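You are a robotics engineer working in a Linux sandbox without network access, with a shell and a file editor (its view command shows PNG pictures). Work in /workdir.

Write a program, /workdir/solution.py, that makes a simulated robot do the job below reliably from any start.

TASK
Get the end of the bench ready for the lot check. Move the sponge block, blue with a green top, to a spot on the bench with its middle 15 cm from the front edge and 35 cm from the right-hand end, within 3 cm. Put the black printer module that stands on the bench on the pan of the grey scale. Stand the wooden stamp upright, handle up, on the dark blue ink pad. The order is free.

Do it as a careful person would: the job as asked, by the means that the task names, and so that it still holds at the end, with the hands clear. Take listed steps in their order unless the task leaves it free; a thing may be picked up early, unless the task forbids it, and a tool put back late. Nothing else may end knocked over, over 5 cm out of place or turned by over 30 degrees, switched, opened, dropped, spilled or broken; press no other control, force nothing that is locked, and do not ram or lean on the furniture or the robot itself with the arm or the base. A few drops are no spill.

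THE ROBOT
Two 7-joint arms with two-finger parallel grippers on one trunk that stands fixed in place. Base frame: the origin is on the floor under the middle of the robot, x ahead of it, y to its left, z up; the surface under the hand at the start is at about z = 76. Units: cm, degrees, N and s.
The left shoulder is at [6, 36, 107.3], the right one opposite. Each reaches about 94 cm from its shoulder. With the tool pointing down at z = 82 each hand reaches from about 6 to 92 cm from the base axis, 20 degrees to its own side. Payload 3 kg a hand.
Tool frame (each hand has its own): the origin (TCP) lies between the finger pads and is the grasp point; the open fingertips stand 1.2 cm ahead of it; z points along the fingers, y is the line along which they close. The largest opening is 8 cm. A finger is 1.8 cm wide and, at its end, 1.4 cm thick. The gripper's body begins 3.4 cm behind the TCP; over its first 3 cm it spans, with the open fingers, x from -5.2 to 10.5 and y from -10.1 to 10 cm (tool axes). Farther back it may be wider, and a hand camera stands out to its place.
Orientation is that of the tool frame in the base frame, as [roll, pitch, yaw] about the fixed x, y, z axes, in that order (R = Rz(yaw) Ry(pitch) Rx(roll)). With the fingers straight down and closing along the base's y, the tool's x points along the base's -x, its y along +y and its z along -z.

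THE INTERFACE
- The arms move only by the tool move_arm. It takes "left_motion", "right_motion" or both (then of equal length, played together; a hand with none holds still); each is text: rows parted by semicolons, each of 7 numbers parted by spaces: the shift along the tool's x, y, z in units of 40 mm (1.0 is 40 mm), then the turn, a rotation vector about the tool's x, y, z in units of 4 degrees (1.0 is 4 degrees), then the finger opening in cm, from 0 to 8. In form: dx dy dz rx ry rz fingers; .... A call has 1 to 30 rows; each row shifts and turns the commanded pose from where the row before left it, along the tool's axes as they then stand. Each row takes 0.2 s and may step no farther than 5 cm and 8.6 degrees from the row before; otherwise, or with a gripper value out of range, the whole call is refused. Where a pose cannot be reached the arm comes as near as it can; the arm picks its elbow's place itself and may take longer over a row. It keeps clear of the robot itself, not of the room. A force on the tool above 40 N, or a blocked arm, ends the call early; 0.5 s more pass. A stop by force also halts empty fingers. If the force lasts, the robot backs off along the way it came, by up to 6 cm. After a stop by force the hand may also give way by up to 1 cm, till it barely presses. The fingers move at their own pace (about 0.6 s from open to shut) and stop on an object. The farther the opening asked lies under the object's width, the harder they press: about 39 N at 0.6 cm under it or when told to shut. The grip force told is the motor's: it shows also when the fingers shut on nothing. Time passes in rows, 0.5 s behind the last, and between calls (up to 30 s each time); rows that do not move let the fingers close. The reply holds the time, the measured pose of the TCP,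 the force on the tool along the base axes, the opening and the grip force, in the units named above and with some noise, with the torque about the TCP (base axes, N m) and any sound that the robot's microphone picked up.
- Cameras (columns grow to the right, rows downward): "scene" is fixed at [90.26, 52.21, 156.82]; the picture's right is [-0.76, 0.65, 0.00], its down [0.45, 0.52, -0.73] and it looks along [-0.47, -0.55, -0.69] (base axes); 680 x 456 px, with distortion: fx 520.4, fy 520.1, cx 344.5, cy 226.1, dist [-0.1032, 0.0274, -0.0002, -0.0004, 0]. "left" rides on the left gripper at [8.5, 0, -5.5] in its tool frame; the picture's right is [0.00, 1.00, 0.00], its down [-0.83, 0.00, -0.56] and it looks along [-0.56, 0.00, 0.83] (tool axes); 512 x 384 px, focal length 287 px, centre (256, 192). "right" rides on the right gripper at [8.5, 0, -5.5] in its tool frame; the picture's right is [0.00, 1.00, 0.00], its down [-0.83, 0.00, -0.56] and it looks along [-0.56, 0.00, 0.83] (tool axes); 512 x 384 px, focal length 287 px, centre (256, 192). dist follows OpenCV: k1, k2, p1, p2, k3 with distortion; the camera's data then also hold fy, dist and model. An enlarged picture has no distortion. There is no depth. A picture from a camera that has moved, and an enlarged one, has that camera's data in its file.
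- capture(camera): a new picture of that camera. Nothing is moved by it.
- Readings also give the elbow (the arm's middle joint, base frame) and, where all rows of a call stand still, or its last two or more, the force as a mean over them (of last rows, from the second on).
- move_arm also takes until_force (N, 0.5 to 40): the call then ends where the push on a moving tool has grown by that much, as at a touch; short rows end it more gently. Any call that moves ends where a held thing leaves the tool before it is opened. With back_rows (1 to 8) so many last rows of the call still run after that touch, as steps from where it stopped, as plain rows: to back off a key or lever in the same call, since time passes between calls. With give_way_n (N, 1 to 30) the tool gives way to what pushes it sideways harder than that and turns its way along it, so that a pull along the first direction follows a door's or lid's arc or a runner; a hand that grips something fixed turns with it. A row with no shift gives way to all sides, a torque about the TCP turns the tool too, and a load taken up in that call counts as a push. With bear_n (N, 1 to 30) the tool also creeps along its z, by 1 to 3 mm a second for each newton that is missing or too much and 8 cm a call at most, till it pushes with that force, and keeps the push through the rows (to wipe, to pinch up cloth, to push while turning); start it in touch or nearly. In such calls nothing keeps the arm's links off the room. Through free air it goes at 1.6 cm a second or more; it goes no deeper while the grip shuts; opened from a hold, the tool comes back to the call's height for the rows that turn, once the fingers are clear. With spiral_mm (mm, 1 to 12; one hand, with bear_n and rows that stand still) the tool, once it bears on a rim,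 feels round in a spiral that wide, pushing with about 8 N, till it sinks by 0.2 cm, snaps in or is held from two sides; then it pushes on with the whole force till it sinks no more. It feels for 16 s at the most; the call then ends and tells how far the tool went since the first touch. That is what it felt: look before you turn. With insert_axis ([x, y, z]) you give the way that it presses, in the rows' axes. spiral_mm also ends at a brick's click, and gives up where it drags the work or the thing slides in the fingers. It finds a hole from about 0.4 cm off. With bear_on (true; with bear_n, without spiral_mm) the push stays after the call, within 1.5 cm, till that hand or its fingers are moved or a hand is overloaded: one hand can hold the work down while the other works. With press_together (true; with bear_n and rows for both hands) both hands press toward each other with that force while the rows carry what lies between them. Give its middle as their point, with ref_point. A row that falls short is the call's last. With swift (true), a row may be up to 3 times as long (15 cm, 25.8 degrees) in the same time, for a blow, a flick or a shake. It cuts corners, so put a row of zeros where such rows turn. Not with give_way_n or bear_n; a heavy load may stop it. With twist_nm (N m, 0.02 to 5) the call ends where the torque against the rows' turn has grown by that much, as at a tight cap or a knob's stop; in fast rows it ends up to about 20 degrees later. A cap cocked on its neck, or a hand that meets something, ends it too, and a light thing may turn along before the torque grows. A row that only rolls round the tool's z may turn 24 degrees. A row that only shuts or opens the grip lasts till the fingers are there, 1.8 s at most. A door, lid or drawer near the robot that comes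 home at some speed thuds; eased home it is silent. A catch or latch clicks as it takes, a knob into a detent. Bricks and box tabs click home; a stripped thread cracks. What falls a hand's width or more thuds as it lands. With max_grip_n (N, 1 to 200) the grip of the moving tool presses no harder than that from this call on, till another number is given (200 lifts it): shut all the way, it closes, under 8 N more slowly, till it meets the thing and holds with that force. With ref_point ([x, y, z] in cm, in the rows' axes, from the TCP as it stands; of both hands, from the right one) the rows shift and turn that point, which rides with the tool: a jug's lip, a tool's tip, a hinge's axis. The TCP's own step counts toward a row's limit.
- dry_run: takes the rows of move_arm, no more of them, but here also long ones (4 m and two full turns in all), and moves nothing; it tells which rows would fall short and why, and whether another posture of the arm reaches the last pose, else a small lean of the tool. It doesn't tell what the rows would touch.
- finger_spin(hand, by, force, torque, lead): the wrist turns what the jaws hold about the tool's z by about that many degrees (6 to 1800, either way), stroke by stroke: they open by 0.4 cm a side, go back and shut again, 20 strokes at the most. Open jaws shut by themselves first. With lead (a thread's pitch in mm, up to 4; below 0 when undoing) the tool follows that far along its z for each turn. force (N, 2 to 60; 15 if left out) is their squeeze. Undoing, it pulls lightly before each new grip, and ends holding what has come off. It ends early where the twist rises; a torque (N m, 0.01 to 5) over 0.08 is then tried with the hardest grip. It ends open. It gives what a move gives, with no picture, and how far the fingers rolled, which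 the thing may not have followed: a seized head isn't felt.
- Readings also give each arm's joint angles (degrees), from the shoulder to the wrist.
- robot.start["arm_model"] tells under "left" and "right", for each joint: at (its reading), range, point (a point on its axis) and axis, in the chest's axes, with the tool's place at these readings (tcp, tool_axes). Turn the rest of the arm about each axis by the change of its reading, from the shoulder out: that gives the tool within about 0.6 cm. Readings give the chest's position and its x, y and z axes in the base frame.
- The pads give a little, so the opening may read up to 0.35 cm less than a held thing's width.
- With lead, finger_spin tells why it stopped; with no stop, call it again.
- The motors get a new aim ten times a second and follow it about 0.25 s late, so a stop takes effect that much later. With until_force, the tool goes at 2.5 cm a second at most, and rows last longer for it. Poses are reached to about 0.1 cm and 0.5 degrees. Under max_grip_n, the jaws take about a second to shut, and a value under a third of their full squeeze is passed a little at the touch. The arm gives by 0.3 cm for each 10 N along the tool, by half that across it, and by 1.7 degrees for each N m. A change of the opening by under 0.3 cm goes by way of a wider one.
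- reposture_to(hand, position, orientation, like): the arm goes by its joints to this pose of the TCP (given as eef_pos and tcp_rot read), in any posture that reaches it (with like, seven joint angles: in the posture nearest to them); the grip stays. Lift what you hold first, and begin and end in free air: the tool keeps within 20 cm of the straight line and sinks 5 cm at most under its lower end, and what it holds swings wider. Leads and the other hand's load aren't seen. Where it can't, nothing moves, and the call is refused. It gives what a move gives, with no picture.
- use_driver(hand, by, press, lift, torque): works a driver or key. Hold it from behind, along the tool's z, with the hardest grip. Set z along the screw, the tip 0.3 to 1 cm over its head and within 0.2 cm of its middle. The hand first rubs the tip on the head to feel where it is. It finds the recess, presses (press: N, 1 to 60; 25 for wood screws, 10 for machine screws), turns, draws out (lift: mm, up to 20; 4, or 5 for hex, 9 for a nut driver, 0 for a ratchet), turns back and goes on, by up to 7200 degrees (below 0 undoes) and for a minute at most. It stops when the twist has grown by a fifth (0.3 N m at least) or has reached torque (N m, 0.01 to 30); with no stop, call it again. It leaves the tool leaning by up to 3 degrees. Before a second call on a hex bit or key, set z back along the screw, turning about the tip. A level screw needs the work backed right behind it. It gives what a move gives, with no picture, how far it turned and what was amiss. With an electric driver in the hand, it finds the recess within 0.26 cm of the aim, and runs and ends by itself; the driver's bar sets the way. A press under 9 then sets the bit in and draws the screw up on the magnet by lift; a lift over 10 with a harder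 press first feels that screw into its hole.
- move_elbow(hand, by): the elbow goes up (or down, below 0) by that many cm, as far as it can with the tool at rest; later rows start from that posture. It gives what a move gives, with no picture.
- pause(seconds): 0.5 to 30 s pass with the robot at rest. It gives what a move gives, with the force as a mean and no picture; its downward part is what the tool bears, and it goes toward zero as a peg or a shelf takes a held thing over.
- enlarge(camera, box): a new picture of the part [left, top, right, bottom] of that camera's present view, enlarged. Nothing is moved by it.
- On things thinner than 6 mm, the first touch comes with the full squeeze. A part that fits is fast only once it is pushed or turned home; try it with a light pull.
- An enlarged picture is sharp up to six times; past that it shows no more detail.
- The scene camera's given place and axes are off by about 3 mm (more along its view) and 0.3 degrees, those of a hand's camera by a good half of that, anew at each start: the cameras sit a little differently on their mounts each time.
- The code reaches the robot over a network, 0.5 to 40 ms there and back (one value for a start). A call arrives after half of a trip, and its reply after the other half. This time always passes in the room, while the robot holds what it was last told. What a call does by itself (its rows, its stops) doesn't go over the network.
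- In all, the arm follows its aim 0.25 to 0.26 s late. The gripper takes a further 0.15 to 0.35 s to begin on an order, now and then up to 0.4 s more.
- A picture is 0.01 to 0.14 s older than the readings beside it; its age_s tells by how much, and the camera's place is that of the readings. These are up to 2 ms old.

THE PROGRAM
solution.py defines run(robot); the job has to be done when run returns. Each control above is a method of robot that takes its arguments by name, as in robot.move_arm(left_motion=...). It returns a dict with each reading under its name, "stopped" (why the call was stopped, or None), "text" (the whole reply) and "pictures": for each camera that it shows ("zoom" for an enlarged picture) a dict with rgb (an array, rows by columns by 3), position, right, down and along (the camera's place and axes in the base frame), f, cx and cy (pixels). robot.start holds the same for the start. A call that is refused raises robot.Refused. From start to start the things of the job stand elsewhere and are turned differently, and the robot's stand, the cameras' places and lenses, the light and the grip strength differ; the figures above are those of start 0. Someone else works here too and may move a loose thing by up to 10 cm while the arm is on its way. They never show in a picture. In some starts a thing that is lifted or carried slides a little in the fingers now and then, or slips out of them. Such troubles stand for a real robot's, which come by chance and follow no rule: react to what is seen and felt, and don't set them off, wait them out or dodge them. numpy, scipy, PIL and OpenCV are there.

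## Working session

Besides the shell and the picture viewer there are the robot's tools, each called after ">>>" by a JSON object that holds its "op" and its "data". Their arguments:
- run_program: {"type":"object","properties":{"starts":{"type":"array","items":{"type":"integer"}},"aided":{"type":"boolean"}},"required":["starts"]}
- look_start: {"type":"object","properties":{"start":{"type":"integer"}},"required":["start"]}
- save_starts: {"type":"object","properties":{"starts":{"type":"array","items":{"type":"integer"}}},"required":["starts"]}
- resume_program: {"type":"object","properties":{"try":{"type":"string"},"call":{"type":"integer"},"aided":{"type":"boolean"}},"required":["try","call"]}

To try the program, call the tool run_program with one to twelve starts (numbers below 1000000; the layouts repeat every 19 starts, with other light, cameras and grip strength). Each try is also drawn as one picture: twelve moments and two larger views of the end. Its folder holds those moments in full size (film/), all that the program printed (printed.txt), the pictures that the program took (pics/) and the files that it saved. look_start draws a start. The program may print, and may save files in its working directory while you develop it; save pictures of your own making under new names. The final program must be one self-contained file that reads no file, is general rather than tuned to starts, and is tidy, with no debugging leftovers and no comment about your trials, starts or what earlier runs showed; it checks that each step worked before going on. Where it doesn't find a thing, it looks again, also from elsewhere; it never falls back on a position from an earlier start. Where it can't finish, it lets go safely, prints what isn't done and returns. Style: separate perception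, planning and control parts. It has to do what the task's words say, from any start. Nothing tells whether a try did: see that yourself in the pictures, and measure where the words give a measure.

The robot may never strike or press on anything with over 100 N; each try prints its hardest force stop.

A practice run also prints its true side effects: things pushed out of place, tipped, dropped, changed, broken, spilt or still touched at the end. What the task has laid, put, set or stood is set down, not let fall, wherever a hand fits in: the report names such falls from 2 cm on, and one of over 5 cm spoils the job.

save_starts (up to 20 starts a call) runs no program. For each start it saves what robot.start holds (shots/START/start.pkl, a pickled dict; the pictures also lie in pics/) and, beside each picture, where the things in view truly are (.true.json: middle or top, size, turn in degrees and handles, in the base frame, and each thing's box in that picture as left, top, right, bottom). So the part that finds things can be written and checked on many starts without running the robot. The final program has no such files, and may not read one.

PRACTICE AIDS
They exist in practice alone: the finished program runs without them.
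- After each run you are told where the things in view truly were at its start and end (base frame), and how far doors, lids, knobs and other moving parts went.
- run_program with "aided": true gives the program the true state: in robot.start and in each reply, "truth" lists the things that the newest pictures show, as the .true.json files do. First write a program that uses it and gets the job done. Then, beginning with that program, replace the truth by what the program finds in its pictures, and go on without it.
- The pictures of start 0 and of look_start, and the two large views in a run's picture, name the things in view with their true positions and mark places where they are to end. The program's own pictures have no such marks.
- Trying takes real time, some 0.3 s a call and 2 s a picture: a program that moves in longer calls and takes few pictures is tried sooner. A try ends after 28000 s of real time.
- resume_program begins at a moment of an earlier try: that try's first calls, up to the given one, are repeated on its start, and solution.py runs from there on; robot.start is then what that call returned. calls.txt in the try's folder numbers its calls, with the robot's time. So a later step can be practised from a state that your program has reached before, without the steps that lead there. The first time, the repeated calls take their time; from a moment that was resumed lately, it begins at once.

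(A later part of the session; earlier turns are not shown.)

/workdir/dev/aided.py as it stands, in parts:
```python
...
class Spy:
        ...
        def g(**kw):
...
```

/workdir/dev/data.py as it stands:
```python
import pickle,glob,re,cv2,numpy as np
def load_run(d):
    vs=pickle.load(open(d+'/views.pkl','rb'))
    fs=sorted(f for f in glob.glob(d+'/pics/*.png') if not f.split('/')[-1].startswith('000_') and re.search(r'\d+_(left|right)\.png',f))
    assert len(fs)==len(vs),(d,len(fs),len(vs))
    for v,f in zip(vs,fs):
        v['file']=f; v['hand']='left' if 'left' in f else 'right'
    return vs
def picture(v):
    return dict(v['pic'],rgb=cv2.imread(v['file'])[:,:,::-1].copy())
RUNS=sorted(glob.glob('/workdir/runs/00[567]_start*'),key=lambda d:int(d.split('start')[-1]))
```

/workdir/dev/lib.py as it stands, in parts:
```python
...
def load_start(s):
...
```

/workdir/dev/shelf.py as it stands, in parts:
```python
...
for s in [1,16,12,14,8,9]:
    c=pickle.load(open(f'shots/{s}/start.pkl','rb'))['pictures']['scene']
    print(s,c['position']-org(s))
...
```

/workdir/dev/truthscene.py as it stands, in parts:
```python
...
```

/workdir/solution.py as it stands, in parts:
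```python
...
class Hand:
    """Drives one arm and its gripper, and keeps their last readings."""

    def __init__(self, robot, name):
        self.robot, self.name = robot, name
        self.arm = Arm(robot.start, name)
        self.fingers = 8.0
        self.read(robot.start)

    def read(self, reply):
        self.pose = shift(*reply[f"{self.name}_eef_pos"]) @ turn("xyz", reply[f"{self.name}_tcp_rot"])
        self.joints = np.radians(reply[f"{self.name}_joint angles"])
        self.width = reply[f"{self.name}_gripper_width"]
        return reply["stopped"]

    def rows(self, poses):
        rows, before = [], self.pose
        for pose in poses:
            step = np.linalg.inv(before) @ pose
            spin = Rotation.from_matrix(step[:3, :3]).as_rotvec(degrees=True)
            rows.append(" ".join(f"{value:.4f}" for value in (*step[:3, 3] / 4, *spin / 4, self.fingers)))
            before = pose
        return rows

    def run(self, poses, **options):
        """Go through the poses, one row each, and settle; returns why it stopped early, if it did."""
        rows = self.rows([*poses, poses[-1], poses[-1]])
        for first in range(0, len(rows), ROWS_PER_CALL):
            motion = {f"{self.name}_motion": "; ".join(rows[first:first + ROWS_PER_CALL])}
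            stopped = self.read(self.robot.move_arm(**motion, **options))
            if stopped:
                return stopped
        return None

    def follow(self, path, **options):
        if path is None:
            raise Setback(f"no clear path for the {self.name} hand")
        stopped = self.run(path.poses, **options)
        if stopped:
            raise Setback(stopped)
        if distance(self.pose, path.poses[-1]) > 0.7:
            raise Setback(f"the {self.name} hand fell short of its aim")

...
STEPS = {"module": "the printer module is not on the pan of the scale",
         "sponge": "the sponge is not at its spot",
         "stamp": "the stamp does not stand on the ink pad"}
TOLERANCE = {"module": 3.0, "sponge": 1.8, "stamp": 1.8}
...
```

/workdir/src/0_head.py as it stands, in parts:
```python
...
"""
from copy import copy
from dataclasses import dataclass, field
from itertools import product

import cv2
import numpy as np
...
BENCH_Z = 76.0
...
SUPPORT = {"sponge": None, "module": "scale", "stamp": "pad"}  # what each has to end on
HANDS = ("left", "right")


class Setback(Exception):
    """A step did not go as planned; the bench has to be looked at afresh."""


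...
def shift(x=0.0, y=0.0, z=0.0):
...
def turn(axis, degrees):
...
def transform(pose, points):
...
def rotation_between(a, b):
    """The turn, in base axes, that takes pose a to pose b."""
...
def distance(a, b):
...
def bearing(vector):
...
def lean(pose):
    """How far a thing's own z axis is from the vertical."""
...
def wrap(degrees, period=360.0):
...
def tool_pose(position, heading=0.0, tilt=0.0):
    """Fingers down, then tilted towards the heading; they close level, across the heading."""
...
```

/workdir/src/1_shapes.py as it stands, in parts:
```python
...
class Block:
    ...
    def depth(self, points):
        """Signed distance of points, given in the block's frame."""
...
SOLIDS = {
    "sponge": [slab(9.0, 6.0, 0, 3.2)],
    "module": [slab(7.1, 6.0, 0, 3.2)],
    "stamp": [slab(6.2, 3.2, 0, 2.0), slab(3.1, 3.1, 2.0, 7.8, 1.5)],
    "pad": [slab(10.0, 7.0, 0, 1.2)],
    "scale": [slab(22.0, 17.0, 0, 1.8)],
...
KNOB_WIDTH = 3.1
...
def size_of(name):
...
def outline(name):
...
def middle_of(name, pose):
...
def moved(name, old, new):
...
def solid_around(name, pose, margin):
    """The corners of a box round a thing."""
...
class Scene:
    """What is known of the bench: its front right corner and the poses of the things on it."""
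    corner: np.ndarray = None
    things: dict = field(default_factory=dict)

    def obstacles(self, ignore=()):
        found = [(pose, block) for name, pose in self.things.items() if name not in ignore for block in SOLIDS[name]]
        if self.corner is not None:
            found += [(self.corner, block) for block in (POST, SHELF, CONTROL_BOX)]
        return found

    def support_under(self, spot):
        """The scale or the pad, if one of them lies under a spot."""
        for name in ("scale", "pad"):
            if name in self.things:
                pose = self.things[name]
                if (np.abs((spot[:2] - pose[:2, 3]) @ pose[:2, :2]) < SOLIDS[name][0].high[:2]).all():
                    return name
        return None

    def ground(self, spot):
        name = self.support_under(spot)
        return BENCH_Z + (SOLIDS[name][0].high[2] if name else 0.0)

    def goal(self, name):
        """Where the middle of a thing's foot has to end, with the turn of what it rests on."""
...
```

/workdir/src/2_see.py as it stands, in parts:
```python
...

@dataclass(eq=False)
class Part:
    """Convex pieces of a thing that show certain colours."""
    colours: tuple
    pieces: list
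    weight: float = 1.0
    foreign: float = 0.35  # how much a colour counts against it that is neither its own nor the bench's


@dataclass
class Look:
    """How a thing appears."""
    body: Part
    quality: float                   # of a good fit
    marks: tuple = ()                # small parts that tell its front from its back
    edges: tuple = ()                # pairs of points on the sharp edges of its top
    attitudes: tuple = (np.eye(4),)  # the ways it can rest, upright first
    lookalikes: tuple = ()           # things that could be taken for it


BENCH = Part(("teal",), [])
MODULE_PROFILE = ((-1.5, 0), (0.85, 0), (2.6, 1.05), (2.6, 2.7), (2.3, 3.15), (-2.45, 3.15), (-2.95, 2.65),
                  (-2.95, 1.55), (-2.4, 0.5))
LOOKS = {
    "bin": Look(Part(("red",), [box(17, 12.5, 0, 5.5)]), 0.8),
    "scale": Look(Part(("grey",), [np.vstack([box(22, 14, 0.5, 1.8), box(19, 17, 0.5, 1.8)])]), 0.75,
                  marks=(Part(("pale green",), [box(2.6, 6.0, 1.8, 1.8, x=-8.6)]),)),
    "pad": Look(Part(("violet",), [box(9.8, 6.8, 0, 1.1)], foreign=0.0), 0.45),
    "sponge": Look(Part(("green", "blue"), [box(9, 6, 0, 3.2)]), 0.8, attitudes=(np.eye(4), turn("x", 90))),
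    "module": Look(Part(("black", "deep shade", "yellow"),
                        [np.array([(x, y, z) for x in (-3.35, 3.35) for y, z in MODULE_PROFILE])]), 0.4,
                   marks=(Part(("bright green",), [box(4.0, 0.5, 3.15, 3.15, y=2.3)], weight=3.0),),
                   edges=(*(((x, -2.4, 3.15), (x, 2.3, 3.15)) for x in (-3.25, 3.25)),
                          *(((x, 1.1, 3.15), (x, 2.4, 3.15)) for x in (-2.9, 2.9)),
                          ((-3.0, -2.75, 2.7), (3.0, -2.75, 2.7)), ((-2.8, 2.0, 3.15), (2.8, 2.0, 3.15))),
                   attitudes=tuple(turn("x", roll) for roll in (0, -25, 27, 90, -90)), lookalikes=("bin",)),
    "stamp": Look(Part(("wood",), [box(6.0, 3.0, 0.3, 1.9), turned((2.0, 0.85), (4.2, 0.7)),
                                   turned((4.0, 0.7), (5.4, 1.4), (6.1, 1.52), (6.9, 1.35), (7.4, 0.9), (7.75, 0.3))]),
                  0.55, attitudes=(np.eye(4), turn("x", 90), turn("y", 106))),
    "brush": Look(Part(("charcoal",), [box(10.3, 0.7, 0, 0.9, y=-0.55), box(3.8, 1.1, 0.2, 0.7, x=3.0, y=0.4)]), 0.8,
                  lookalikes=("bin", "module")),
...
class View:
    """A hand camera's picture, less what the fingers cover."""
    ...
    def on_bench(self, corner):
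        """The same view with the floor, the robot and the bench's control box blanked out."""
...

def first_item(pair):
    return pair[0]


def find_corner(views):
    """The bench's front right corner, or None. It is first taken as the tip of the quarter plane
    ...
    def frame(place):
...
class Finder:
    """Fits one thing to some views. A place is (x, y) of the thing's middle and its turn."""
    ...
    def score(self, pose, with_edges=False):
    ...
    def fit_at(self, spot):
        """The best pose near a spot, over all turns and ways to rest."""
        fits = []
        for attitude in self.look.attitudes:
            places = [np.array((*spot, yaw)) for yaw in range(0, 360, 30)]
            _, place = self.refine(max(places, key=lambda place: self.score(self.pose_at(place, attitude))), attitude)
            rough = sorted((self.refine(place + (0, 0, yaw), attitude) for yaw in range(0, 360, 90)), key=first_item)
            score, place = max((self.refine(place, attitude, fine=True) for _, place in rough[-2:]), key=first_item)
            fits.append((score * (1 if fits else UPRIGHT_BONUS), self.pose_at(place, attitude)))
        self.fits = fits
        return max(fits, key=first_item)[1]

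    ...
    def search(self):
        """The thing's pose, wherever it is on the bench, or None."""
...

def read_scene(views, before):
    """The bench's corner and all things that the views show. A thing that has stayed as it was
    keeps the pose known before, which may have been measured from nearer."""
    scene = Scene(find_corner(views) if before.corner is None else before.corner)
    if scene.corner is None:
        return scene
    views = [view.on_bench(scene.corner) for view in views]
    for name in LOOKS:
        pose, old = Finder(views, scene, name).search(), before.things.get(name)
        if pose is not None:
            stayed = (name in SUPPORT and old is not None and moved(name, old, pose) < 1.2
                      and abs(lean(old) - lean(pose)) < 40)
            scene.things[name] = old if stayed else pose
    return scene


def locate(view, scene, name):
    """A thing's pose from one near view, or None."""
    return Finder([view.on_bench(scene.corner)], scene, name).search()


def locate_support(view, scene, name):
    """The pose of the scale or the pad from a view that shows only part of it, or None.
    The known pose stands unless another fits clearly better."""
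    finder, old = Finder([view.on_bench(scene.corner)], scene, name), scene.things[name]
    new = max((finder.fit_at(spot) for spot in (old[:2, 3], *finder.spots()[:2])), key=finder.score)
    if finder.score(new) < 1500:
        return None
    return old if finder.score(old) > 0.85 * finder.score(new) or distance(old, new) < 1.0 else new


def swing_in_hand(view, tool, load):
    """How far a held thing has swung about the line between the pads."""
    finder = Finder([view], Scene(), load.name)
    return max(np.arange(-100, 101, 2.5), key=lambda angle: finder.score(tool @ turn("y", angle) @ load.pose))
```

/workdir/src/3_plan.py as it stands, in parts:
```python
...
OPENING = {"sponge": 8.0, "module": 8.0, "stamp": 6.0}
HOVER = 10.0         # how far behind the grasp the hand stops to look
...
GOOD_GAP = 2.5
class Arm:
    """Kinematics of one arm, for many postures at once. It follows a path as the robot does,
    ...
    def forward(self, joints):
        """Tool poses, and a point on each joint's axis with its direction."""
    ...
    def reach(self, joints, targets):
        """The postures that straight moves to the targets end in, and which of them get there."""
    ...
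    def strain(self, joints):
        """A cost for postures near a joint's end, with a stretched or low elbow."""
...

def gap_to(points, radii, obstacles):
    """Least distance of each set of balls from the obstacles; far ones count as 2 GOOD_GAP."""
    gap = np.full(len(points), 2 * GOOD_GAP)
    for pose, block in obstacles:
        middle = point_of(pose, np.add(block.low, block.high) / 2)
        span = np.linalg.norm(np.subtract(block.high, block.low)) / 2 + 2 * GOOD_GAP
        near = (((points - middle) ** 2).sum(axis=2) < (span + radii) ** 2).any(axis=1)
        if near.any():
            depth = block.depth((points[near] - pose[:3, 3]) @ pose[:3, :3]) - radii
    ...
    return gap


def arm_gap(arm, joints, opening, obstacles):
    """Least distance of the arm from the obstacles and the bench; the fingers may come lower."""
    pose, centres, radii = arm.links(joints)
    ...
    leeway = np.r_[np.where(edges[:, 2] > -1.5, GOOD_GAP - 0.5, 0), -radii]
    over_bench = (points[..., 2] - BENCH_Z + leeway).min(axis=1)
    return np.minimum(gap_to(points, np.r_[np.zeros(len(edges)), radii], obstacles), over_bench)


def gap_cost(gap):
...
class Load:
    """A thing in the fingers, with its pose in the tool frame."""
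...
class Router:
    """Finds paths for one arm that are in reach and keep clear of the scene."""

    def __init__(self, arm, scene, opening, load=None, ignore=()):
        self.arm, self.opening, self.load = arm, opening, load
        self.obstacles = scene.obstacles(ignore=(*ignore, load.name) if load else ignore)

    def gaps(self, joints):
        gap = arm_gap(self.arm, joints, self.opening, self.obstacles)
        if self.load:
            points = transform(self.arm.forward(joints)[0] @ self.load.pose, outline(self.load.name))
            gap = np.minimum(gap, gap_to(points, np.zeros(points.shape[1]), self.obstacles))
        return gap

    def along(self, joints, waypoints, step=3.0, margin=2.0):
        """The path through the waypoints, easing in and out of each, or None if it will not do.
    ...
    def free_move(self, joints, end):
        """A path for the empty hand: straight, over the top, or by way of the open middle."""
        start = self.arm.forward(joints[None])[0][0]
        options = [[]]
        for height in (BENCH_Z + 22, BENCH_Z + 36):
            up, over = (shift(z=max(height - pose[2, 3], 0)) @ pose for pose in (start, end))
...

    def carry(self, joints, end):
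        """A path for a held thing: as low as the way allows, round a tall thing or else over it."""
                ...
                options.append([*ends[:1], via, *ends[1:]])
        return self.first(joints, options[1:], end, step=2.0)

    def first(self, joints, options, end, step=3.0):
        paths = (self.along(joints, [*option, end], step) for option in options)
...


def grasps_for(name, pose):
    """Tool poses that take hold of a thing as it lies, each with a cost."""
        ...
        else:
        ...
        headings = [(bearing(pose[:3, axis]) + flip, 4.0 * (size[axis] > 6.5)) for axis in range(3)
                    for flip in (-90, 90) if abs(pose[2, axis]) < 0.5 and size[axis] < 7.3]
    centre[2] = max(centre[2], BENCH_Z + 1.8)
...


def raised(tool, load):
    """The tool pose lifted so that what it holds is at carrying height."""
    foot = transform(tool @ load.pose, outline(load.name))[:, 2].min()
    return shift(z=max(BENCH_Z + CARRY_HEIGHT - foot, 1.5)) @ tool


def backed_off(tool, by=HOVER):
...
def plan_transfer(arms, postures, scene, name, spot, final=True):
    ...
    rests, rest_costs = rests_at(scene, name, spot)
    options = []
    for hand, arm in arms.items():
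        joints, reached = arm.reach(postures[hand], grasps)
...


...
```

View /workdir/start0/pics/000_scene.png

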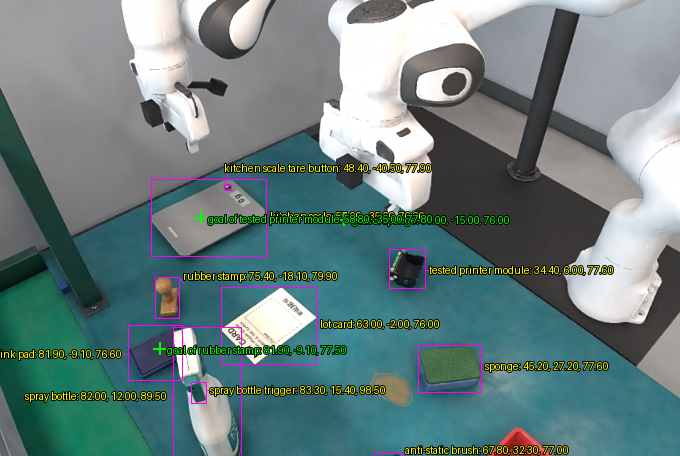

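```bash
cd /workdir; cp -r src src_bak1; python - <<'EOF'
import re
def sub(path, old, new, count=1):
    s=open(path).read(); assert s.count(old)>=1,(path,old); open(path,'w').write(s.replace(old,new) if count==0 else s.replace(old,new,count))

# shapes
sub('src/1_shapes.py','''    things: dict = field(default_factory=dict)

    def obstacles(self, ignore=()):
        found = [(pose, block) for name, pose in self.things.items() if name not in ignore for block in SOLIDS[name]]
''','''    things: dict = field(default_factory=dict)
    floor: float = BENCH_Z

    def without(self, *names):
        return Scene(self.corner, {name: pose for name, pose in self.things.items() if name not in names})

    def around(self, name, spot):
        """The scene for close work on a thing at a spot: what it rests on there is the floor."""
        return Scene(self.corner, self.without(name, self.support_under(spot)).things, self.ground(spot))

    def obstacles(self):
        found = [(pose, block) for name, pose in self.things.items() for block in SOLIDS[name]]
''')

# see
sub('src/2_see.py','        self.fits = fits\n','')
s=open('src/2_see.py').read()
i=s.index('def read_scene')
s=s[:i]+'''def read_scene(views, before):
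    """The scene that the views show, and the names of the things that they do not show.
    A thing of the job that has stayed as it was keeps its known pose, which may have been
    measured from nearer. Any other thing that is hidden stays where it was last seen."""
    scene = Scene(find_corner(views) if before.corner is None else before.corner)
    if scene.corner is None:
        return scene, set(LOOKS)
    views, unseen = [view.on_bench(scene.corner) for view in views], set()
    for name in LOOKS:
        new, old = Finder(views, scene, name).search(), before.things.get(name)
        if new is None:
            unseen.add(name)
            pose = None if name in SUPPORT else old
        elif name in SUPPORT and old is not None and moved(name, old, new) < 1.2 and abs(lean(old) - lean(new)) < 40:
            pose = old
        else:
            pose = new
        if pose is not None:
            scene.things[name] = pose
    return scene, unseen


def locate(view, scene, name):
    """A thing's pose from one near view, or None."""
    return Finder([view.on_bench(scene.corner)], scene, name).search()


def relocate_support(view, scene, name):
    """The new pose of the scale or the pad, if a view of part of it clearly shows that it has moved."""
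    finder, old = Finder([view.on_bench(scene.corner)], scene, name), scene.things[name]
    new = max((finder.fit_at(spot) for spot in (old[:2, 3], *finder.spots()[:2])), key=finder.score)
    if finder.score(new) < max(1500, finder.score(old) / 0.85) or distance(old, new) < 1.0:
        return None
    return new if new[:3, 0] @ old[:3, 0] > 0 else new @ turn("z", 180)
'''
open('src/2_see.py','w').write(s)

# plan
P='src/3_plan.py'
sub(P,'''def gap_to(points, radii, obstacles):
    """Least distance of each set of balls from the obstacles; far ones count as 2 GOOD_GAP."""
    gap = np.full(len(points), 2 * GOOD_GAP)
    for pose, block in obstacles:
''','''def gap_to(scene, points, radii=0.0):
    """Least distance of each set of balls from the obstacles; far ones count as 2 GOOD_GAP."""
    gap = np.full(len(points), 2 * GOOD_GAP)
    for pose, block in scene.obstacles():
''')
sub(P,'''def arm_gap(arm, joints, opening, obstacles):
    """Least distance of the arm from the obstacles and the bench; the fingers may come lower."""''','''def arm_gap(arm, joints, opening, scene):
    """Least distance of the arm from the obstacles and the floor; the fingers may come lower."""''')
sub(P,'''    over_bench = (points[..., 2] - BENCH_Z + leeway).min(axis=1)
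    return np.minimum(gap_to(points, np.r_[np.zeros(len(edges)), radii], obstacles), over_bench)
''','''    over_floor = (points[..., 2] - scene.floor + leeway).min(axis=1)
    return np.minimum(gap_to(scene, points, np.r_[np.zeros(len(edges)), radii]), over_floor)
''')
sub(P,'''    def __init__(self, arm, scene, opening, load=None, ignore=()):
        self.arm, self.opening, self.load = arm, opening, load
        self.obstacles = scene.obstacles(ignore=(*ignore, load.name) if load else ignore)

    def gaps(self, joints):
        gap = arm_gap(self.arm, joints, self.opening, self.obstacles)
        if self.load:
            points = transform(self.arm.forward(joints)[0] @ self.load.pose, outline(self.load.name))
            gap = np.minimum(gap, gap_to(points, np.zeros(points.shape[1]), self.obstacles))
        return gap
''','''    def __init__(self, arm, scene, opening, load=None):
        self.arm, self.opening, self.load = arm, opening, load
        self.scene = scene.without(load.name) if load else scene

    def gaps(self, joints):
        gap = arm_gap(self.arm, joints, self.opening, self.scene)
        if self.load:
            points = transform(self.arm.forward(joints)[0] @ self.load.pose, outline(self.load.name))
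            gap = np.minimum.reduce([gap, gap_to(self.scene, points), points[..., 2].min(axis=1) - BENCH_Z])
        return gap
''')
sub(P,'''        options = [[]]
        for rise in (0, 2, 4, 7, 12):''','''        options = []
        for rise in (0, 2, 4, 7, 12):''')
sub(P,'self.first(joints, options[1:], end, step=2.0)','self.first(joints, options, end, step=2.0)')
sub(P,'''    def first(self, joints, options, end, step=3.0):''','''    def retreat(self, joints):
        """A path away from a thing: back along the fingers, or else straight up."""
        start = self.arm.forward(joints[None])[0][0]
        return self.along(joints, [backed_off(start)], 1.5) or self.along(joints, [shift(z=HOVER) @ start], 1.5)

    def first(self, joints, options, end, step=3.0):''')
sub(P,'abs(pose[2, axis]) < 0.5','abs(pose[2, axis]) < 0.2')
sub(P,'''def raised(tool, load):''','''def nearest_grasp(name, pose, grasp):
    """Of the grasps for a thing as it lies, the one that is turned least from a given one."""
    grasps = grasps_for(name, pose)[0]
    return grasps[rotation_between(grasp, grasps).magnitude().argmin()]


def grip_span(load):
    """How wide a thing is between the pads."""
    return KNOB_WIDTH if load.name == "stamp" else size_of(load.name)[np.abs(load.pose[1, :3]).argmax()]


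def raised(tool, load):''')
sub(P,'''    foot = transform(tool @ load.pose, outline(load.name))[:, 2].min()
''','''    foot = max(transform(tool @ load.pose, outline(load.name))[:, 2].min(), BENCH_Z)
''')
s=open(P).read(); i=s.index('@dataclass\nclass Transfer')
s=s[:i]+'''@dataclass
class Transfer:
    """One hand takes a thing at a tool pose and sets it down at its goal, or at a stop on the way."""
    hand: str
    name: str
    grasp: np.ndarray
    stop: np.ndarray = None


def rests_at(scene, name, spot):
    """Upright poses of a thing at a spot, each with a cost; the stamp should lie along its pad."""
    yaws = np.arange(0, 360, 15)
    poses = np.array([spot @ turn("z", yaw) for yaw in yaws])
    gap = gap_to(scene.around(name, spot[:3, 3]), transform(poses, outline(name)))
    return poses, gap_cost(gap) + (name == "stamp") * (wrap(yaws, 180) / 50) ** 2


def rank_set_downs(arm, scene, name, postures, grips, spot):
    """The rests at a spot and their costs [grip, rest], for grips given as the thing's pose in the tool frame."""
    rests, rest_costs = rests_at(scene, name, spot)
    tools = (rests[None] @ np.linalg.inv(grips)[:, None]).reshape(-1, 4, 4)
    starts = np.repeat(postures, len(rests), axis=0)
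    joints, reached = arm.reach(starts, tools)
    costs = np.full(len(tools), np.inf)
    if reached.any():
        joints, starts = joints[reached], starts[reached]
        gap = arm_gap(arm, joints, OPENING[name], scene.around(name, spot[:3, 3]))
        costs[reached] = gap_cost(gap) + arm.strain(joints) + 0.3 * np.abs(joints - starts)[:, 4:].sum(axis=1)
    return rests, costs.reshape(len(grips), len(rests)) + rest_costs


def set_down_works(arm, scene, joints, load, rest):
    """Can the held thing be carried to its rest, lowered there and left?"""
    tool, opening = rest @ np.linalg.inv(load.pose), OPENING[load.name]
    near = Router(arm, scene.around(load.name, rest[:3, 3]), opening)
    path = Router(arm, scene, opening, load).carry(joints, raised(tool, load))
    path = path and near.along(path.joints, [tool])
    return path and near.retreat(path.joints)


def transfer_works(arm, scene, joints, name, grasp, rest):
    """Run the whole transfer through the arm's model."""
    opening, load = OPENING[name], Load(name, np.linalg.inv(grasp) @ scene.things[name])
    near = Router(arm, scene.around(name, middle_of(name, scene.things[name])), opening)
    path = Router(arm, scene, opening).free_move(joints, backed_off(grasp))
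    path = path and near.along(path.joints, [grasp])
    path = path and near.along(path.joints, [raised(grasp, load)])
    return path and set_down_works(arm, scene, path.joints, load, rest)


def plan_transfer(arms, postures, scene, name, stop=None):
    """The best way for one hand to bring a thing upright to its goal or to a stop, or None."""
    pose, spot = scene.things[name], scene.goal(name) if stop is None else stop
    grasps, grasp_costs = grasps_for(name, pose)
    options = []
    for hand, arm in arms.items():
        joints, reached = arm.reach(postures[hand], grasps)
        costs = grasp_costs + arm.strain(joints) + 0.1 * np.abs(joints - postures[hand])[:, 4:].sum(axis=1)
        costs += gap_cost(arm_gap(arm, joints, OPENING[name], scene.around(name, middle_of(name, pose))))
        best = [i for i in np.argsort(costs) if reached[i] and np.isfinite(costs[i])]
        best = best[:30] + best[30::6]
        if best:
            rests, more = rank_set_downs(arm, scene, name, joints[best], np.linalg.inv(grasps[best]) @ pose, spot)
            options += [(costs[i] + row[j], hand, grasps[i], rests[j]) for i, row in zip(best, more)
                        for j in np.argsort(row)[:2] if np.isfinite(row[j])]
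    for _, hand, grasp, rest in sorted(options, key=first_item)[:24]:
        if transfer_works(arms[hand], scene, postures[hand], name, grasp, rest):
            return Transfer(hand, name, grasp, stop)
    return None


def plan_set_down(arm, joints, scene, load, spot):
    """The tool pose that best sets a held thing upright at a spot, or None."""
    rests, (costs,) = rank_set_downs(arm, scene, load.name, joints[None], load.pose[None], spot)
    for j in np.argsort(costs)[:6]:
        if np.isfinite(costs[j]) and set_down_works(arm, scene, joints, load, rests[j]):
            return rests[j] @ np.linalg.inv(load.pose)
    return None


def free_stops(scene, name):
    """Free spots on the bench that both hands reach, the roomiest first."""
    spots = np.array([(x, y, BENCH_Z) for x in range(42, 67, 4) for y in range(-12, 13, 4)], float)
    room = np.full(len(spots), 14.0)
    for pose, block in scene.without(name).obstacles():
        room = np.minimum(room, block.depth((spots - pose[:3, 3]) @ pose[:3, :3]))
    room = np.minimum(room, transform(np.linalg.inv(scene.corner), spots)[:, :2].min(axis=1))
    here = scene.things[name][:3, 3]
    order = np.argsort(0.1 * np.linalg.norm(spots - here, axis=1) - room)
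    return [shift(*spots[i]) for i in order if room[i] > 7 and np.linalg.norm(spots[i] - here) > 5][:3]


def plan_next(arms, postures, scene, names):
    """The first of some things that one hand can bring to its goal, or else one that can be
    brought to a stop from where either hand can go on; None if there is none."""
    tasks = [(name, None) for name in names] + [(name, stop) for name in names for stop in free_stops(scene, name)]
    return next(filter(None, (plan_transfer(arms, postures, scene, *task) for task in tasks)), None)
'''
open(P,'w').write(s)
# first_item belongs to the head
sub('src/2_see.py','''def first_item(pair):
    return pair[0]


''','')
sub('src/0_head.py','''class Setback(Exception):''','''first_item = itemgetter(0)


class Setback(Exception):''')
sub('src/0_head.py','''HANDS = ("left", "right")


first_item''','''HANDS = ("left", "right")

first_item''')
sub('src/0_head.py','from itertools import product\n','from itertools import product\nfrom operator import itemgetter\n')
EOF
cat > src/4_control.py <<'EOF'


# ======================================================================================
# Control
# ======================================================================================

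GRIP_FORCE = {"sponge": 7.0, "module": 25.0, "stamp": 25.0}
TOUCH_FORCE = 3.0
ROWS_PER_CALL = 30


class Hand:
    """Drives one arm and its gripper, and keeps their last readings."""

    def __init__(self, robot, name):
        self.robot, self.name = robot, name
        self.arm = Arm(robot.start, name)
        self.fingers = 8.0
        self.load = None
        self.read(robot.start)

    def read(self, reply):
        self.pose = shift(*reply[f"{self.name}_eef_pos"]) @ turn("xyz", reply[f"{self.name}_tcp_rot"])
        self.joints = np.radians(reply[f"{self.name}_joint angles"])
        self.width = reply[f"{self.name}_gripper_width"]
        if self.width < 0.5 or "left the tool" in (reply["stopped"] or ""):
            self.load = None

    def call(self, control, **arguments):
        try:
            reply = control(**arguments)
        except self.robot.Refused as refusal:
            raise Setback(f"the robot refused a call: {refusal}") from refusal
        self.read(reply)
        return reply

    def rows(self, poses):
        rows, before = [], self.pose
        for pose in poses:
            step = np.linalg.inv(before) @ pose
            spin = Rotation.from_matrix(step[:3, :3]).as_rotvec(degrees=True)
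            rows.append(" ".join(f"{value:.4f}" for value in (*step[:3, 3] / 4, *spin / 4, self.fingers)))
            before = pose
        return rows

    def run(self, poses, **options):
        """Go through the poses, one row each, and settle; returns why it stopped early, if it did."""
        rows = self.rows([*poses, poses[-1], poses[-1]])
        for first in range(0, len(rows), ROWS_PER_CALL):
            motion = {f"{self.name}_motion": "; ".join(rows[first:first + ROWS_PER_CALL])}
            stopped = self.call(self.robot.move_arm, **motion, **options)["stopped"]
            if stopped:
                return stopped
        return None

    def follow(self, path, within=0.7, **options):
        """Go along a path; it is a setback if there is none or the hand does not get to its end."""
        if path is None:
            raise Setback(f"there is no clear path for the {self.name} hand")
        stopped = self.run(path.poses, **options)
        if distance(self.pose, path.poses[-1]) > within:
            raise Setback(stopped or f"the {self.name} hand fell short of its aim")

    def shift_height(self, by, step, **options):
        """Go straight up or down, in steps of at most the given length."""
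        count = int(abs(by) / step) + 1
        return self.run([shift(z=by * (i + 1) / count) @ self.pose for i in range(count)], **options)

    def lower_to_touch(self, height, extra):
        """Go down until the load touches, slowly from just over the tool height where it should;
        True if it did."""
        drop = self.pose[2, 3] - height
        if drop > 1.2 and self.shift_height(1.0 - drop, 0.25, until_force=TOUCH_FORCE):
            return True
        return bool(self.shift_height(height - extra - self.pose[2, 3], 0.1, until_force=TOUCH_FORCE))

    def grip(self, name):
        self.fingers = 0.0
        self.run([self.pose] * 5, max_grip_n=GRIP_FORCE[name])

    def open(self, opening):
        self.fingers, self.load = opening, None
        self.run([self.pose] * 5)

    def reposture(self, pose, joints):
        self.call(self.robot.reposture_to, hand=self.name, position=pose[:3, 3].tolist(), like=list(joints),
                  orientation=Rotation.from_matrix(pose[:3, :3]).as_euler("xyz", degrees=True).tolist())

    def look(self):
        picture = self.call(self.robot.capture, camera=self.name)["pictures"][self.name]
        return View(picture, self.pose, self.width)
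EOF
cat runs/007_start31/calls.txt | head -30; python - <<'EOF'
import pickle
st=pickle.load(open('/workdir/shots/0/start.pkl','rb')); print(st.keys(), st['stopped']); print(st['arm_model']['left']['range'])
EOF
```

```text
1 2.2 s move_arm
2 4.3 s move_arm
3 8.4 s move_arm
4 10.4 s move_arm
5 10.4 s capture
6 12.8 s move_arm
7 12.8 s capture
8 16.8 s move_arm
9 21.1 s move_arm
10 21.1 s capture
11 23.5 s move_arm
12 23.5 s capture
13 27.5 s move_arm
14 34.4 s move_arm
15 35.6 s move_arm
16 35.6 s capture
17 41.0 s move_arm
18 41.0 s capture
19 43.7 s move_arm
20 46.1 s move_arm
21 46.1 s capture
22 48.4 s move_arm
23 48.4 s capture
24 51.3 s move_arm
25 53.7 s move_arm
26 58.0 s move_arm
27 58.0 s capture
28 60.4 s move_arm
29 60.4 s capture
30 64.4 s move_arm
dict_keys(['stopped', 'text', 't', 'left_eef_pos', 'left_tcp_rot', 'left_force', 'left_torque', 'left_gripper_width', 'left_finger_force', 'left_joint angles', 'left_elbow', 'right_eef_pos', 'right_tcp_rot', 'right_force', 'right_torque', 'right_gripper_width', 'right_finger_force', 'right_joint angles', 'right_elbow', 'chest position', 'chest axes', 'pictures', 'arm_model']) None
[[-164.0, 164.0], [-99.0, 99.0], [-164.0, 164.0], [6.0, 174.0], [-164.0, 164.0], [-33.0, 179.0], [-209.0, 119.0]]
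```

```bash
cd /workdir; cat > src/5_job.py <<'EOF'


# ======================================================================================
# The job
# ======================================================================================

STEPS = {"module": "the printer module does not stand on the pan of the scale",
         "sponge": "the sponge is not at its spot",
         "stamp": "the stamp does not stand on the ink pad"}
TOLERANCE = {"module": 3.0, "sponge": 1.8, "stamp": 1.5}
SQUEEZE = {"module": 0.9, "sponge": 3.5, "stamp": 0.4}  # how far the opening may lie under a held thing's size
TRIES_PER_THING = 8
FRUITLESS_ROUNDS = 3
SAFE_Z = 115.0

# Poses of the left hand as (position, heading, tilt); those of the right hand are their mirror images.
VIEWPOINTS = [((56, 22, 118), 0, 0), ((44, 22, 122), 0, -30)]
MORE_VIEWPOINTS = [((52, 0, 116), 15, -12), ((52, 46, 118), -15, -12)]
PARKING = (30, 56, SAFE_Z), 30, 0


def pose_for(hand, position, heading, tilt):
    side = hand.arm.side
    return tool_pose(np.multiply(position, (1, side, 1)), side * heading, tilt)


class Errand:
    """Carries out one transfer, and checks each stage of it."""

    def __init__(self, hand, scene, transfer):
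        self.hand, self.scene = hand, scene
        self.name, self.grasp, self.stop = transfer.name, transfer.grasp, transfer.stop
        self.opening = OPENING[self.name]

    def router(self):
        return Router(self.hand.arm, self.scene, self.opening, self.hand.load)

    def close_router(self):
        """For moves in which the fingers are at the thing."""
        return Router(self.hand.arm, self.scene.around(self.name, self.hand.pose[:3, 3] if self.lifted
                                                       else self.grasp[:3, 3]), self.opening)

    def run(self):
        self.hand.fingers, self.lifted = self.opening, False
        self.approach()
        try:
            self.take()
            self.set_down(self.bring())
        finally:
            self.let_go()

    def sight(self):
        """Find the thing from where the hand is, and note it in the scene."""
        self.scene.things.pop(self.name, None)
        pose = locate(self.hand.look(), self.scene, self.name)
        if pose is not None:
            self.scene.things[self.name] = pose
        return pose

    def aim(self):
        """Correct the grasp by a look from near."""
        old, new = self.scene.things[self.name], self.sight()
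        if new is None:
            raise Setback("it is not in view")
        grasp = nearest_grasp(self.name, new, self.grasp)
        twist = np.degrees(rotation_between(grasp, self.grasp).magnitude())
        if distance(grasp, self.grasp) > 1.5 or twist > 20 or abs(lean(new) - lean(old)) > 15:
            raise Setback("it does not lie as it was seen")
        self.grasp = grasp

    def approach(self):
        hand = self.hand
        hand.follow(self.router().free_move(hand.joints, backed_off(self.grasp)))
        self.aim()
        hand.follow(self.close_router().along(hand.joints, [backed_off(self.grasp, HOVER / 2)], step=1.5))
        self.aim()

    def take(self):
        hand = self.hand
        path = self.close_router().along(hand.joints, [backed_off(self.grasp, 4), self.grasp], step=1.0)
        hand.follow(path, within=1.0, until_force=TOUCH_FORCE + 1)
        hand.grip(self.name)
        load = Load(self.name, np.linalg.inv(hand.pose) @ self.scene.things.pop(self.name))
        if not -SQUEEZE[self.name] < hand.width - grip_span(load) < 0.5:
            raise Setback("the fingers did not close on it")
        hand.load, self.grasp, width = load, hand.pose, hand.width
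        hand.follow(self.close_router().along(hand.joints, [raised(hand.pose, load)], step=1.0))
        self.lifted = True
        self.check_hold()
        if self.name == "stamp" and hand.width < width - 0.15:
            raise Setback("it slides in the fingers")

    def check_hold(self):
        if self.hand.load is None:
            raise Setback("it slipped out of the fingers")

    def bring(self):
        """Carry the thing over its place; returns the tool pose at which it will rest."""
        hand = self.hand
        for _ in range(3):
            spot = self.scene.goal(self.name) if self.stop is None else self.stop
            tool = plan_set_down(hand.arm, hand.joints, self.scene, hand.load, spot)
            if tool is None:
                raise Setback("there is no clear way to set it down")
            hand.follow(self.router().carry(hand.joints, raised(tool, hand.load)))
            self.check_hold()
            if self.stop is not None or not self.support_has_moved():
                return tool
        raise Setback(f"the {SUPPORT[self.name]} is not where it was seen")

    def support_has_moved(self):
        support, hand = SUPPORT[self.name], self.hand
        if support is None:
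            return False
        view = hand.look()
        self.check_hold()
        if self.name == "module":
            view = view.without([solid_around(self.name, hand.pose @ hand.load.pose, 0.3)])
        pose = relocate_support(view, self.scene, support)
        if pose is not None:
            self.scene.things[support] = pose
        return pose is not None

    def set_down(self, tool):
        touched = self.hand.lower_to_touch(tool[2, 3], extra=0.8)
        if not touched or self.hand.pose[2, 3] > tool[2, 3] + 2.5:
            raise Setback("it did not touch down at the expected height")
        self.hand.load = None

    def put_back(self):
        """Set a thing that is still held down where it was taken, or else below the hand."""
        hand = self.hand
        with suppress(Setback):
            lifted = raised(hand.pose, hand.load)
            if lifted[2, 3] > hand.pose[2, 3] + 1.5:
                hand.shift_height(lifted[2, 3] - hand.pose[2, 3], 1.0)
            self.check_hold()
            hand.follow(self.router().carry(hand.joints, raised(self.grasp, hand.load)))
        if hand.load:
            foot = transform(hand.pose @ hand.load.pose, outline(self.name))[:, 2].min()
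            hand.lower_to_touch(hand.pose[2, 3] - foot + self.scene.ground(hand.pose[:3, 3]), extra=2.5)

    def let_go(self):
        """Open the fingers, draw back, and see how the thing has come to rest."""
        hand = self.hand
        if hand.load:
            self.put_back()
        hand.open(self.opening)
        path = self.close_router().retreat(hand.joints)
        if path:
            hand.follow(path)
        else:
            hand.shift_height(HOVER, 1.0, until_force=3 * TOUCH_FORCE)
        self.sight()


class Job:
    """Surveys the bench and runs errands until all is done or nothing more can be done."""

    def __init__(self, robot):
        self.hands = [Hand(robot, name) for name in HANDS]  # the one that worked last comes first
        self.scene = Scene()
        self.tries = dict.fromkeys(STEPS, 0)

    def go(self, hand, place):
        hand.fingers = 8.0
        hand.follow(Router(hand.arm, self.scene, hand.fingers).free_move(hand.joints, pose_for(hand, *place)))

    def rise(self, hand):
        if hand.pose[2, 3] < SAFE_Z - 1:
            hand.shift_height(SAFE_Z - hand.pose[2, 3], 3.0)

    def park(self, hand):
        try:
            self.go(hand, PARKING)
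        except Setback:
            self.rise(hand)
            hand.reposture(pose_for(hand, *PARKING))

    def look_from(self, viewpoints):
        views = []
        for hand in self.hands:
            for viewpoint in viewpoints:
                with suppress(Setback):
                    self.go(hand, viewpoint)
                    views.append(hand.look())
            self.park(hand)
        return views

    def survey(self):
        """Read the scene afresh, from more places if something does not show."""
        views = self.look_from(VIEWPOINTS)
        scene, unseen = read_scene(views, self.scene)
        if unseen - {"bin", "brush"}:
            scene, _ = read_scene(views + self.look_from(MORE_VIEWPOINTS), self.scene)
        self.scene = scene

    def is_known(self, name):
        return all(thing in self.scene.things for thing in (name, SUPPORT[name]) if thing)

    def is_done(self, name):
        if not self.is_known(name):
            return False
        pose = self.scene.things[name]
        miss = (pose - self.scene.goal(name))[:3, 3]
        return lean(pose) < 10 and np.linalg.norm(miss[:2]) < TOLERANCE[name] and abs(miss[2]) < 0.5

    def undone(self):
        return [name for name in STEPS if not self.is_done(name)]

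    def next_transfer(self):
        names = [name for name in self.undone() if self.is_known(name) and self.tries[name] < TRIES_PER_THING]
        names.sort(key=lambda name: self.tries[name] >= TRIES_PER_THING / 2)
        return plan_next({hand.name: hand.arm for hand in self.hands},
                         {hand.name: hand.joints for hand in self.hands}, self.scene, names)

    def attempt(self, transfer):
        self.tries[transfer.name] += 1
        self.hands.sort(key=lambda hand: hand.name != transfer.hand)
        try:
            Errand(self.hands[0], self.scene, transfer).run()
        except Setback as setback:
            print(f"The {transfer.name} needs another look: {setback}")

    def run(self):
        for hand in self.hands:
            self.rise(hand)
        self.park(self.hands[-1])
        fruitless = 0
        while fruitless < FRUITLESS_ROUNDS:
            self.survey()
            if not self.undone():
                return
            transfer = self.next_transfer()
            if transfer:
                self.attempt(transfer)
            else:
                fruitless += 1


def run(robot):
    job = Job(robot)
    try:
        job.run()
    except Setback as setback:
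        print(f"Giving up: {setback}")
    print("\n".join(f"Not done: {STEPS[name]}" for name in job.undone()) or "The bench is ready for the lot check.")
EOF
python - <<'EOF'
def sub(path, old, new):
    s=open(path).read(); assert old in s,(path,old); open(path,'w').write(s.replace(old,new,1))
sub('/workdir/src/0_head.py','from copy import copy\n','from contextlib import suppress\nfrom copy import copy\n')
sub('/workdir/src/4_control.py','''    def reposture(self, pose, joints):
        self.call(self.robot.reposture_to, hand=self.name, position=pose[:3, 3].tolist(), like=list(joints),
                  orientation=Rotation.from_matrix(pose[:3, :3]).as_euler("xyz", degrees=True).tolist())
''','''    def reposture(self, pose):
        """Go to a pose by the joints, in the posture nearest to that of the start."""
        self.call(self.robot.reposture_to, hand=self.name, position=pose[:3, 3].tolist(),
                  orientation=Rotation.from_matrix(pose[:3, :3]).as_euler("xyz", degrees=True).tolist(),
                  like=self.robot.start[f"{self.name}_joint angles"])
''')
EOF
cat > dev/tplan.py <<'EOF'
import sys; sys.path.insert(0,'/workdir/dev')
from lib import *
for s in [int(x) for x in sys.argv[1:]] or range(19):
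    st,sc=load_start(s); arms={h:Arm(st,h) for h in HANDS}
    post={h:a.reach(np.radians(st[f'{h}_joint angles']),tool_pose((30,a.side*56,115),a.side*30)[None])[0][0] for h,a in arms.items()}
    todo=list(STEPS)
    while todo:
        t=time.time(); p=plan_next(arms,post,sc,todo)
        if not p: print(s,todo,'NO PLAN'); break
        n=p.name; g=p.grasp; a=arms[p.hand]; load=Load(n,np.linalg.inv(g)@sc.things[n])
        path=Router(a,sc,OPENING[n]).free_move(post[p.hand],backed_off(g)); near=Router(a,sc.around(n,g[:3,3]),OPENING[n])
        path=near.along(path.joints,[g]); gap=near.gaps(path.joints[None])[0]; path=near.along(path.joints,[raised(g,load)])
        tool=plan_set_down(a,path.joints,sc,load,sc.goal(n) if p.stop is None else p.stop)
        c=Router(a,sc,OPENING[n],load).carry(path.joints,raised(tool,load))
        h=transform(np.array(c.poses)@load.pose,outline(n))[...,2].min(axis=1).max()-76
        print(s,n,p.hand,'' if p.stop is None else 'STOP','tilt %.0f head %.0f -> %.0f'%(180-lean(g),bearing(g[:3,1])-90,bearing(tool[:3,1])-90),'gap %.1f h %.1f rows %d span %.1f'%(gap,h,len(c.poses),grip_span(load)),'%.1fs'%(time.time()-t))
        sc.things[n]=tool@load.pose
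        if p.stop is None: todo.remove(n)
EOF
export OMP_NUM_THREADS=1; (python dev/tplan.py 0 1 2 3 4 5 6 7 8 > /tmp/a.txt 2>&1 & python dev/tplan.py 9 10 11 12 13 14 15 16 17 18 > /tmp/b.txt 2>&1; wait); cat /tmp/a.txt /tmp/b.txt
```

```text
0 module right  tilt 0 head 28 -> -30 gap 2.7 h 4.0 rows 26 span 6.0 0.5s
0 sponge left  tilt 0 head -34 -> -90 gap 2.7 h 4.0 rows 24 span 6.0 0.3s
0 stamp right  tilt 8 head -20 -> -84 gap 4.1 h 4.0 rows 15 span 3.1 1.6s
1 module right  tilt 0 head -219 -> 90 gap 2.7 h 4.0 rows 23 span 6.0 0.5s
1 sponge left  tilt 0 head -87 -> -135 gap 2.7 h 4.0 rows 29 span 6.0 0.3s
1 stamp right  tilt 8 head 20 -> 50 gap 3.6 h 4.0 rows 13 span 3.1 1.2s
2 module right  tilt 0 head -6 -> -60 gap 2.7 h 4.0 rows 38 span 6.0 1.1s
2 sponge left  tilt 0 head 6 -> -30 gap 2.7 h 4.0 rows 16 span 6.0 0.4s
2 stamp left  tilt 22 head -30 -> -48 gap 5.0 h 4.0 rows 17 span 3.1 1.4s
3 module right  tilt 0 head 70 -> 30 gap 2.7 h 4.0 rows 20 span 6.0 0.4s
3 sponge left  tilt 0 head 54 -> 15 gap 2.7 h 4.0 rows 19 span 6.0 0.3s
3 stamp left  tilt 45 head -190 -> -216 gap 2.2 h 4.0 rows 12 span 3.1 0.7s
4 module right  tilt 0 head -224 -> 75 gap 2.7 h 4.0 rows 32 span 6.0 0.5s
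4 sponge left  tilt 0 head -62 -> -120 gap 2.7 h 4.0 rows 25 span 6.0 0.3s
4 stamp right  tilt 22 head 50 -> 65 gap 2.6 h 4.0 rows 15 span 3.1 1.2s
5 module right  tilt 0 head 20 -> -30 gap 2.7 h 4.0 rows 24 span 6.0 0.5s
5 sponge left  tilt 0 head -70 -> -90 gap 2.7 h 4.0 rows 12 span 6.0 0.3s
5 stamp left  tilt 23 head -20 -> -110 gap 5.0 h 4.0 rows 20 span 3.1 1.4s
6 module right  tilt 0 head 18 -> -30 gap 2.7 h 4.0 rows 27 span 6.0 0.5s
6 sponge left  tilt 0 head -119 -> -165 gap 2.7 h 4.0 rows 20 span 6.0 0.3s
6 stamp right  tilt 23 head 20 -> 61 gap 4.8 h 4.0 rows 15 span 3.1 1.0s
7 module right  tilt 0 head -260 -> 45 gap 2.7 h 4.0 rows 30 span 6.0 0.4s
7 sponge left  tilt 0 head 35 -> -30 gap 2.7 h 4.0 rows 27 span 6.0 0.3s
7 stamp right  tilt 15 head -30 -> 62 gap 2.9 h 4.0 rows 24 span 3.1 1.1s
8 module right  tilt 0 head -257 -> 60 gap 2.7 h 4.0 rows 26 span 6.0 0.4s
8 sponge left  tilt 0 head 57 -> -15 gap 2.7 h 4.0 rows 25 span 6.0 0.3s
8 stamp right  tilt 8 head 20 -> -260 gap 5.0 h 4.0 rows 19 span 3.1 1.6s
9 module right  tilt 0 head 11 -> -30 gap 2.7 h 4.0 rows 27 span 6.0 0.5s
9 sponge left  tilt 0 head -260 -> 30 gap 2.4 h 4.0 rows 28 span 6.0 0.3s
9 stamp left  tilt 0 head -30 -> -66 gap 5.0 h 4.0 rows 15 span 3.1 2.3s
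10 module right  tilt 0 head -16 -> -60 gap 2.7 h 4.0 rows 25 span 6.0 0.5s
10 sponge right  tilt 0 head -254 -> -255 gap 2.7 h 4.0 rows 15 span 6.0 0.3s
10 stamp right  tilt 8 head 20 -> -39 gap 5.0 h 4.0 rows 14 span 3.1 1.6s
11 module right  tilt 0 head -252 -> 60 gap 2.7 h 4.0 rows 23 span 6.0 0.6s
11 sponge left  tilt 0 head -10 -> -90 gap 2.7 h 4.0 rows 26 span 6.0 0.3s
11 stamp right  tilt 0 head 10 -> 78 gap 2.8 h 4.0 rows 18 span 3.1 1.6s
12 module right  tilt 0 head 49 -> 0 gap 2.7 h 4.0 rows 28 span 6.0 0.5s
12 sponge left  tilt 0 head -18 -> -75 gap 2.7 h 4.0 rows 23 span 6.0 0.3s
12 stamp left  tilt 60 head -160 -> -91 gap 2.0 h 4.0 rows 19 span 3.1 0.9s
13 module left  tilt 15 head -113 -> -60 gap 2.5 h 6.0 rows 41 span 6.0 1.3s
13 sponge right  tilt 0 head 90 -> 90 gap 2.7 h 4.0 rows 17 span 6.0 0.3s
13 stamp right  tilt 8 head 10 -> 75 gap 2.6 h 4.0 rows 15 span 3.1 1.3s
14 module right  tilt 0 head -257 -> 60 gap 1.5 h 4.0 rows 28 span 6.0 0.4s
14 sponge left  tilt 0 head 14 -> -30 gap 2.7 h 4.0 rows 21 span 6.0 0.3s
14 stamp left  tilt 23 head -20 -> 10 gap 5.0 h 4.0 rows 17 span 3.1 1.4s
15 module right  tilt 0 head 12 -> -45 gap 2.7 h 4.0 rows 26 span 6.0 0.5s
15 sponge left  tilt 0 head 47 -> -0 gap 2.7 h 4.0 rows 23 span 6.0 0.3s
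15 stamp left  tilt 0 head -30 -> -35 gap 3.6 h 4.0 rows 11 span 3.1 2.0s
16 module right  tilt 0 head 7 -> -15 gap 2.7 h 4.0 rows 14 span 6.0 0.5s
16 sponge left  tilt 0 head 57 -> -0 gap 2.7 h 4.0 rows 24 span 6.0 0.3s
16 stamp left  tilt 22 head 60 -> -8 gap 2.1 h 4.0 rows 17 span 3.1 1.1s
17 module right  tilt 0 head 42 -> -15 gap 2.7 h 4.0 rows 34 span 6.0 1.0s
17 sponge left  tilt 0 head -8 -> -60 gap 2.7 h 4.0 rows 21 span 6.0 0.3s
17 stamp right  tilt 0 head 20 -> -255 gap 3.8 h 4.0 rows 19 span 3.1 2.4s
18 module right  tilt 0 head 24 -> 0 gap 2.7 h 4.0 rows 19 span 6.0 0.5s
18 sponge left  tilt 0 head -69 -> -120 gap 2.7 h 4.0 rows 23 span 6.0 0.3s
18 stamp left  tilt 30 head -30 -> -83 gap 4.9 h 4.0 rows 13 span 3.1 1.3s
```

```bash
cd /workdir; cat > dev/spy.py <<'EOF'


# ---- development logging only ----
import pickle
NAMES={'sponge':'sponge','tested printer module':'module','rubber stamp':'stamp','ink pad':'pad','kitchen scale':'scale','spray bottle':'bottle'}
LOG={'views':[], 'truth':{}, 'n':0,'t':0}
class Spy:
    def __init__(s,r): s.r=r; s.start=r.start; s.Refused=r.Refused
    def __getattr__(s,k):
        f=getattr(s.r,k)
        def g(**kw):
            o=f(**kw); LOG['n']+=1; LOG['t']=o['t']; LOG['last']=o
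            if k=='capture' and o.get('truth'):
                LOG['truth'].update({NAMES[t['name']]:t for t in o['truth'] if t['name'] in NAMES})
            if k=='capture':
                h=kw['camera']; LOG['views'].append(dict(n=LOG['n'],hand=h,tool=shift(*o[h+'_eef_pos'])@turn('xyz',o[h+'_tcp_rot']),width=o[h+'_gripper_width'],truth=o.get('truth'),pic={a:b for a,b in o['pictures'][h].items() if a!='rgb'}))
            if k=='reposture_to': print('  [%d] REPOSTURE'%LOG['n'])
            if o['stopped'] and 'changed by as much' not in o['stopped']: print('  [%d t=%.0f]'%(LOG['n'],o['t']),o['stopped'][:90])
            return o
        return g
def _e(n,p):
    t=LOG['truth'].get(n)
    if p is None: return n+':None'
    if not t: return '%s:%s/%.0f'%(n,middle_of(n,p).round(1).tolist(),lean(p))
    return '%s:%.1f/%.0f-%.0f'%(n,np.linalg.norm((middle_of(n,p)-t['centre'])[:2]),lean(p),t.get('tilt') or 0)
def _wrap(cls,name,after):
    f=getattr(cls,name)
    def g(self,*a,**k):
        r=f(self,*a,**k); after(self,r,*a); return r
    setattr(cls,name,g)
VERBOSE=True
if VERBOSE:
    _wrap(Job,'survey',lambda s,r:print('[%d t=%.0f] survey'%(LOG['n'],LOG['t']),*[_e(n,s.scene.things.get(n)) for n in ('module','sponge','stamp','pad','scale','bottle')],'todo',s.undone()))
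    _wrap(Errand,'sight',lambda s,r:print('  [%d] sight'%LOG['n'],_e(s.name,r)))
    _wrap(Hand,'grip',lambda s,r,n:print('  [%d] grip'%LOG['n'],s.name,s.width,'tilt %.0f'%(180-lean(s.pose))))
    _wrap(Hand,'lower_to_touch',lambda s,r,h:print('  [%d] touch'%LOG['n'],r,'%.2f'%(s.pose[2,3]-h),s.width))
    _wrap(Job,'run',lambda s,r:print('joints',*[np.degrees(h.joints).round().tolist() for h in s.hands]))
_wrap(Errand,'support_has_moved',lambda s,r:r and print('  [%d] SUPPORT MOVED'%LOG['n'],_e(SUPPORT[s.name],s.scene.things[SUPPORT[s.name]])))
_wrap(Job,'look_from',lambda s,r,v:(v is MORE_VIEWPOINTS or len(r)!=4) and print('  [%d] views'%LOG['n'],len(r),v is MORE_VIEWPOINTS))
_run=run
def run(robot):
    try: _run(Spy(robot))
    finally: pickle.dump(LOG['views'],open('views.pkl','wb'))
EOF
cat src/[0-9]_*.py dev/spy.py > solution.py; python -c "import solution"
```

```text
(no output)
```

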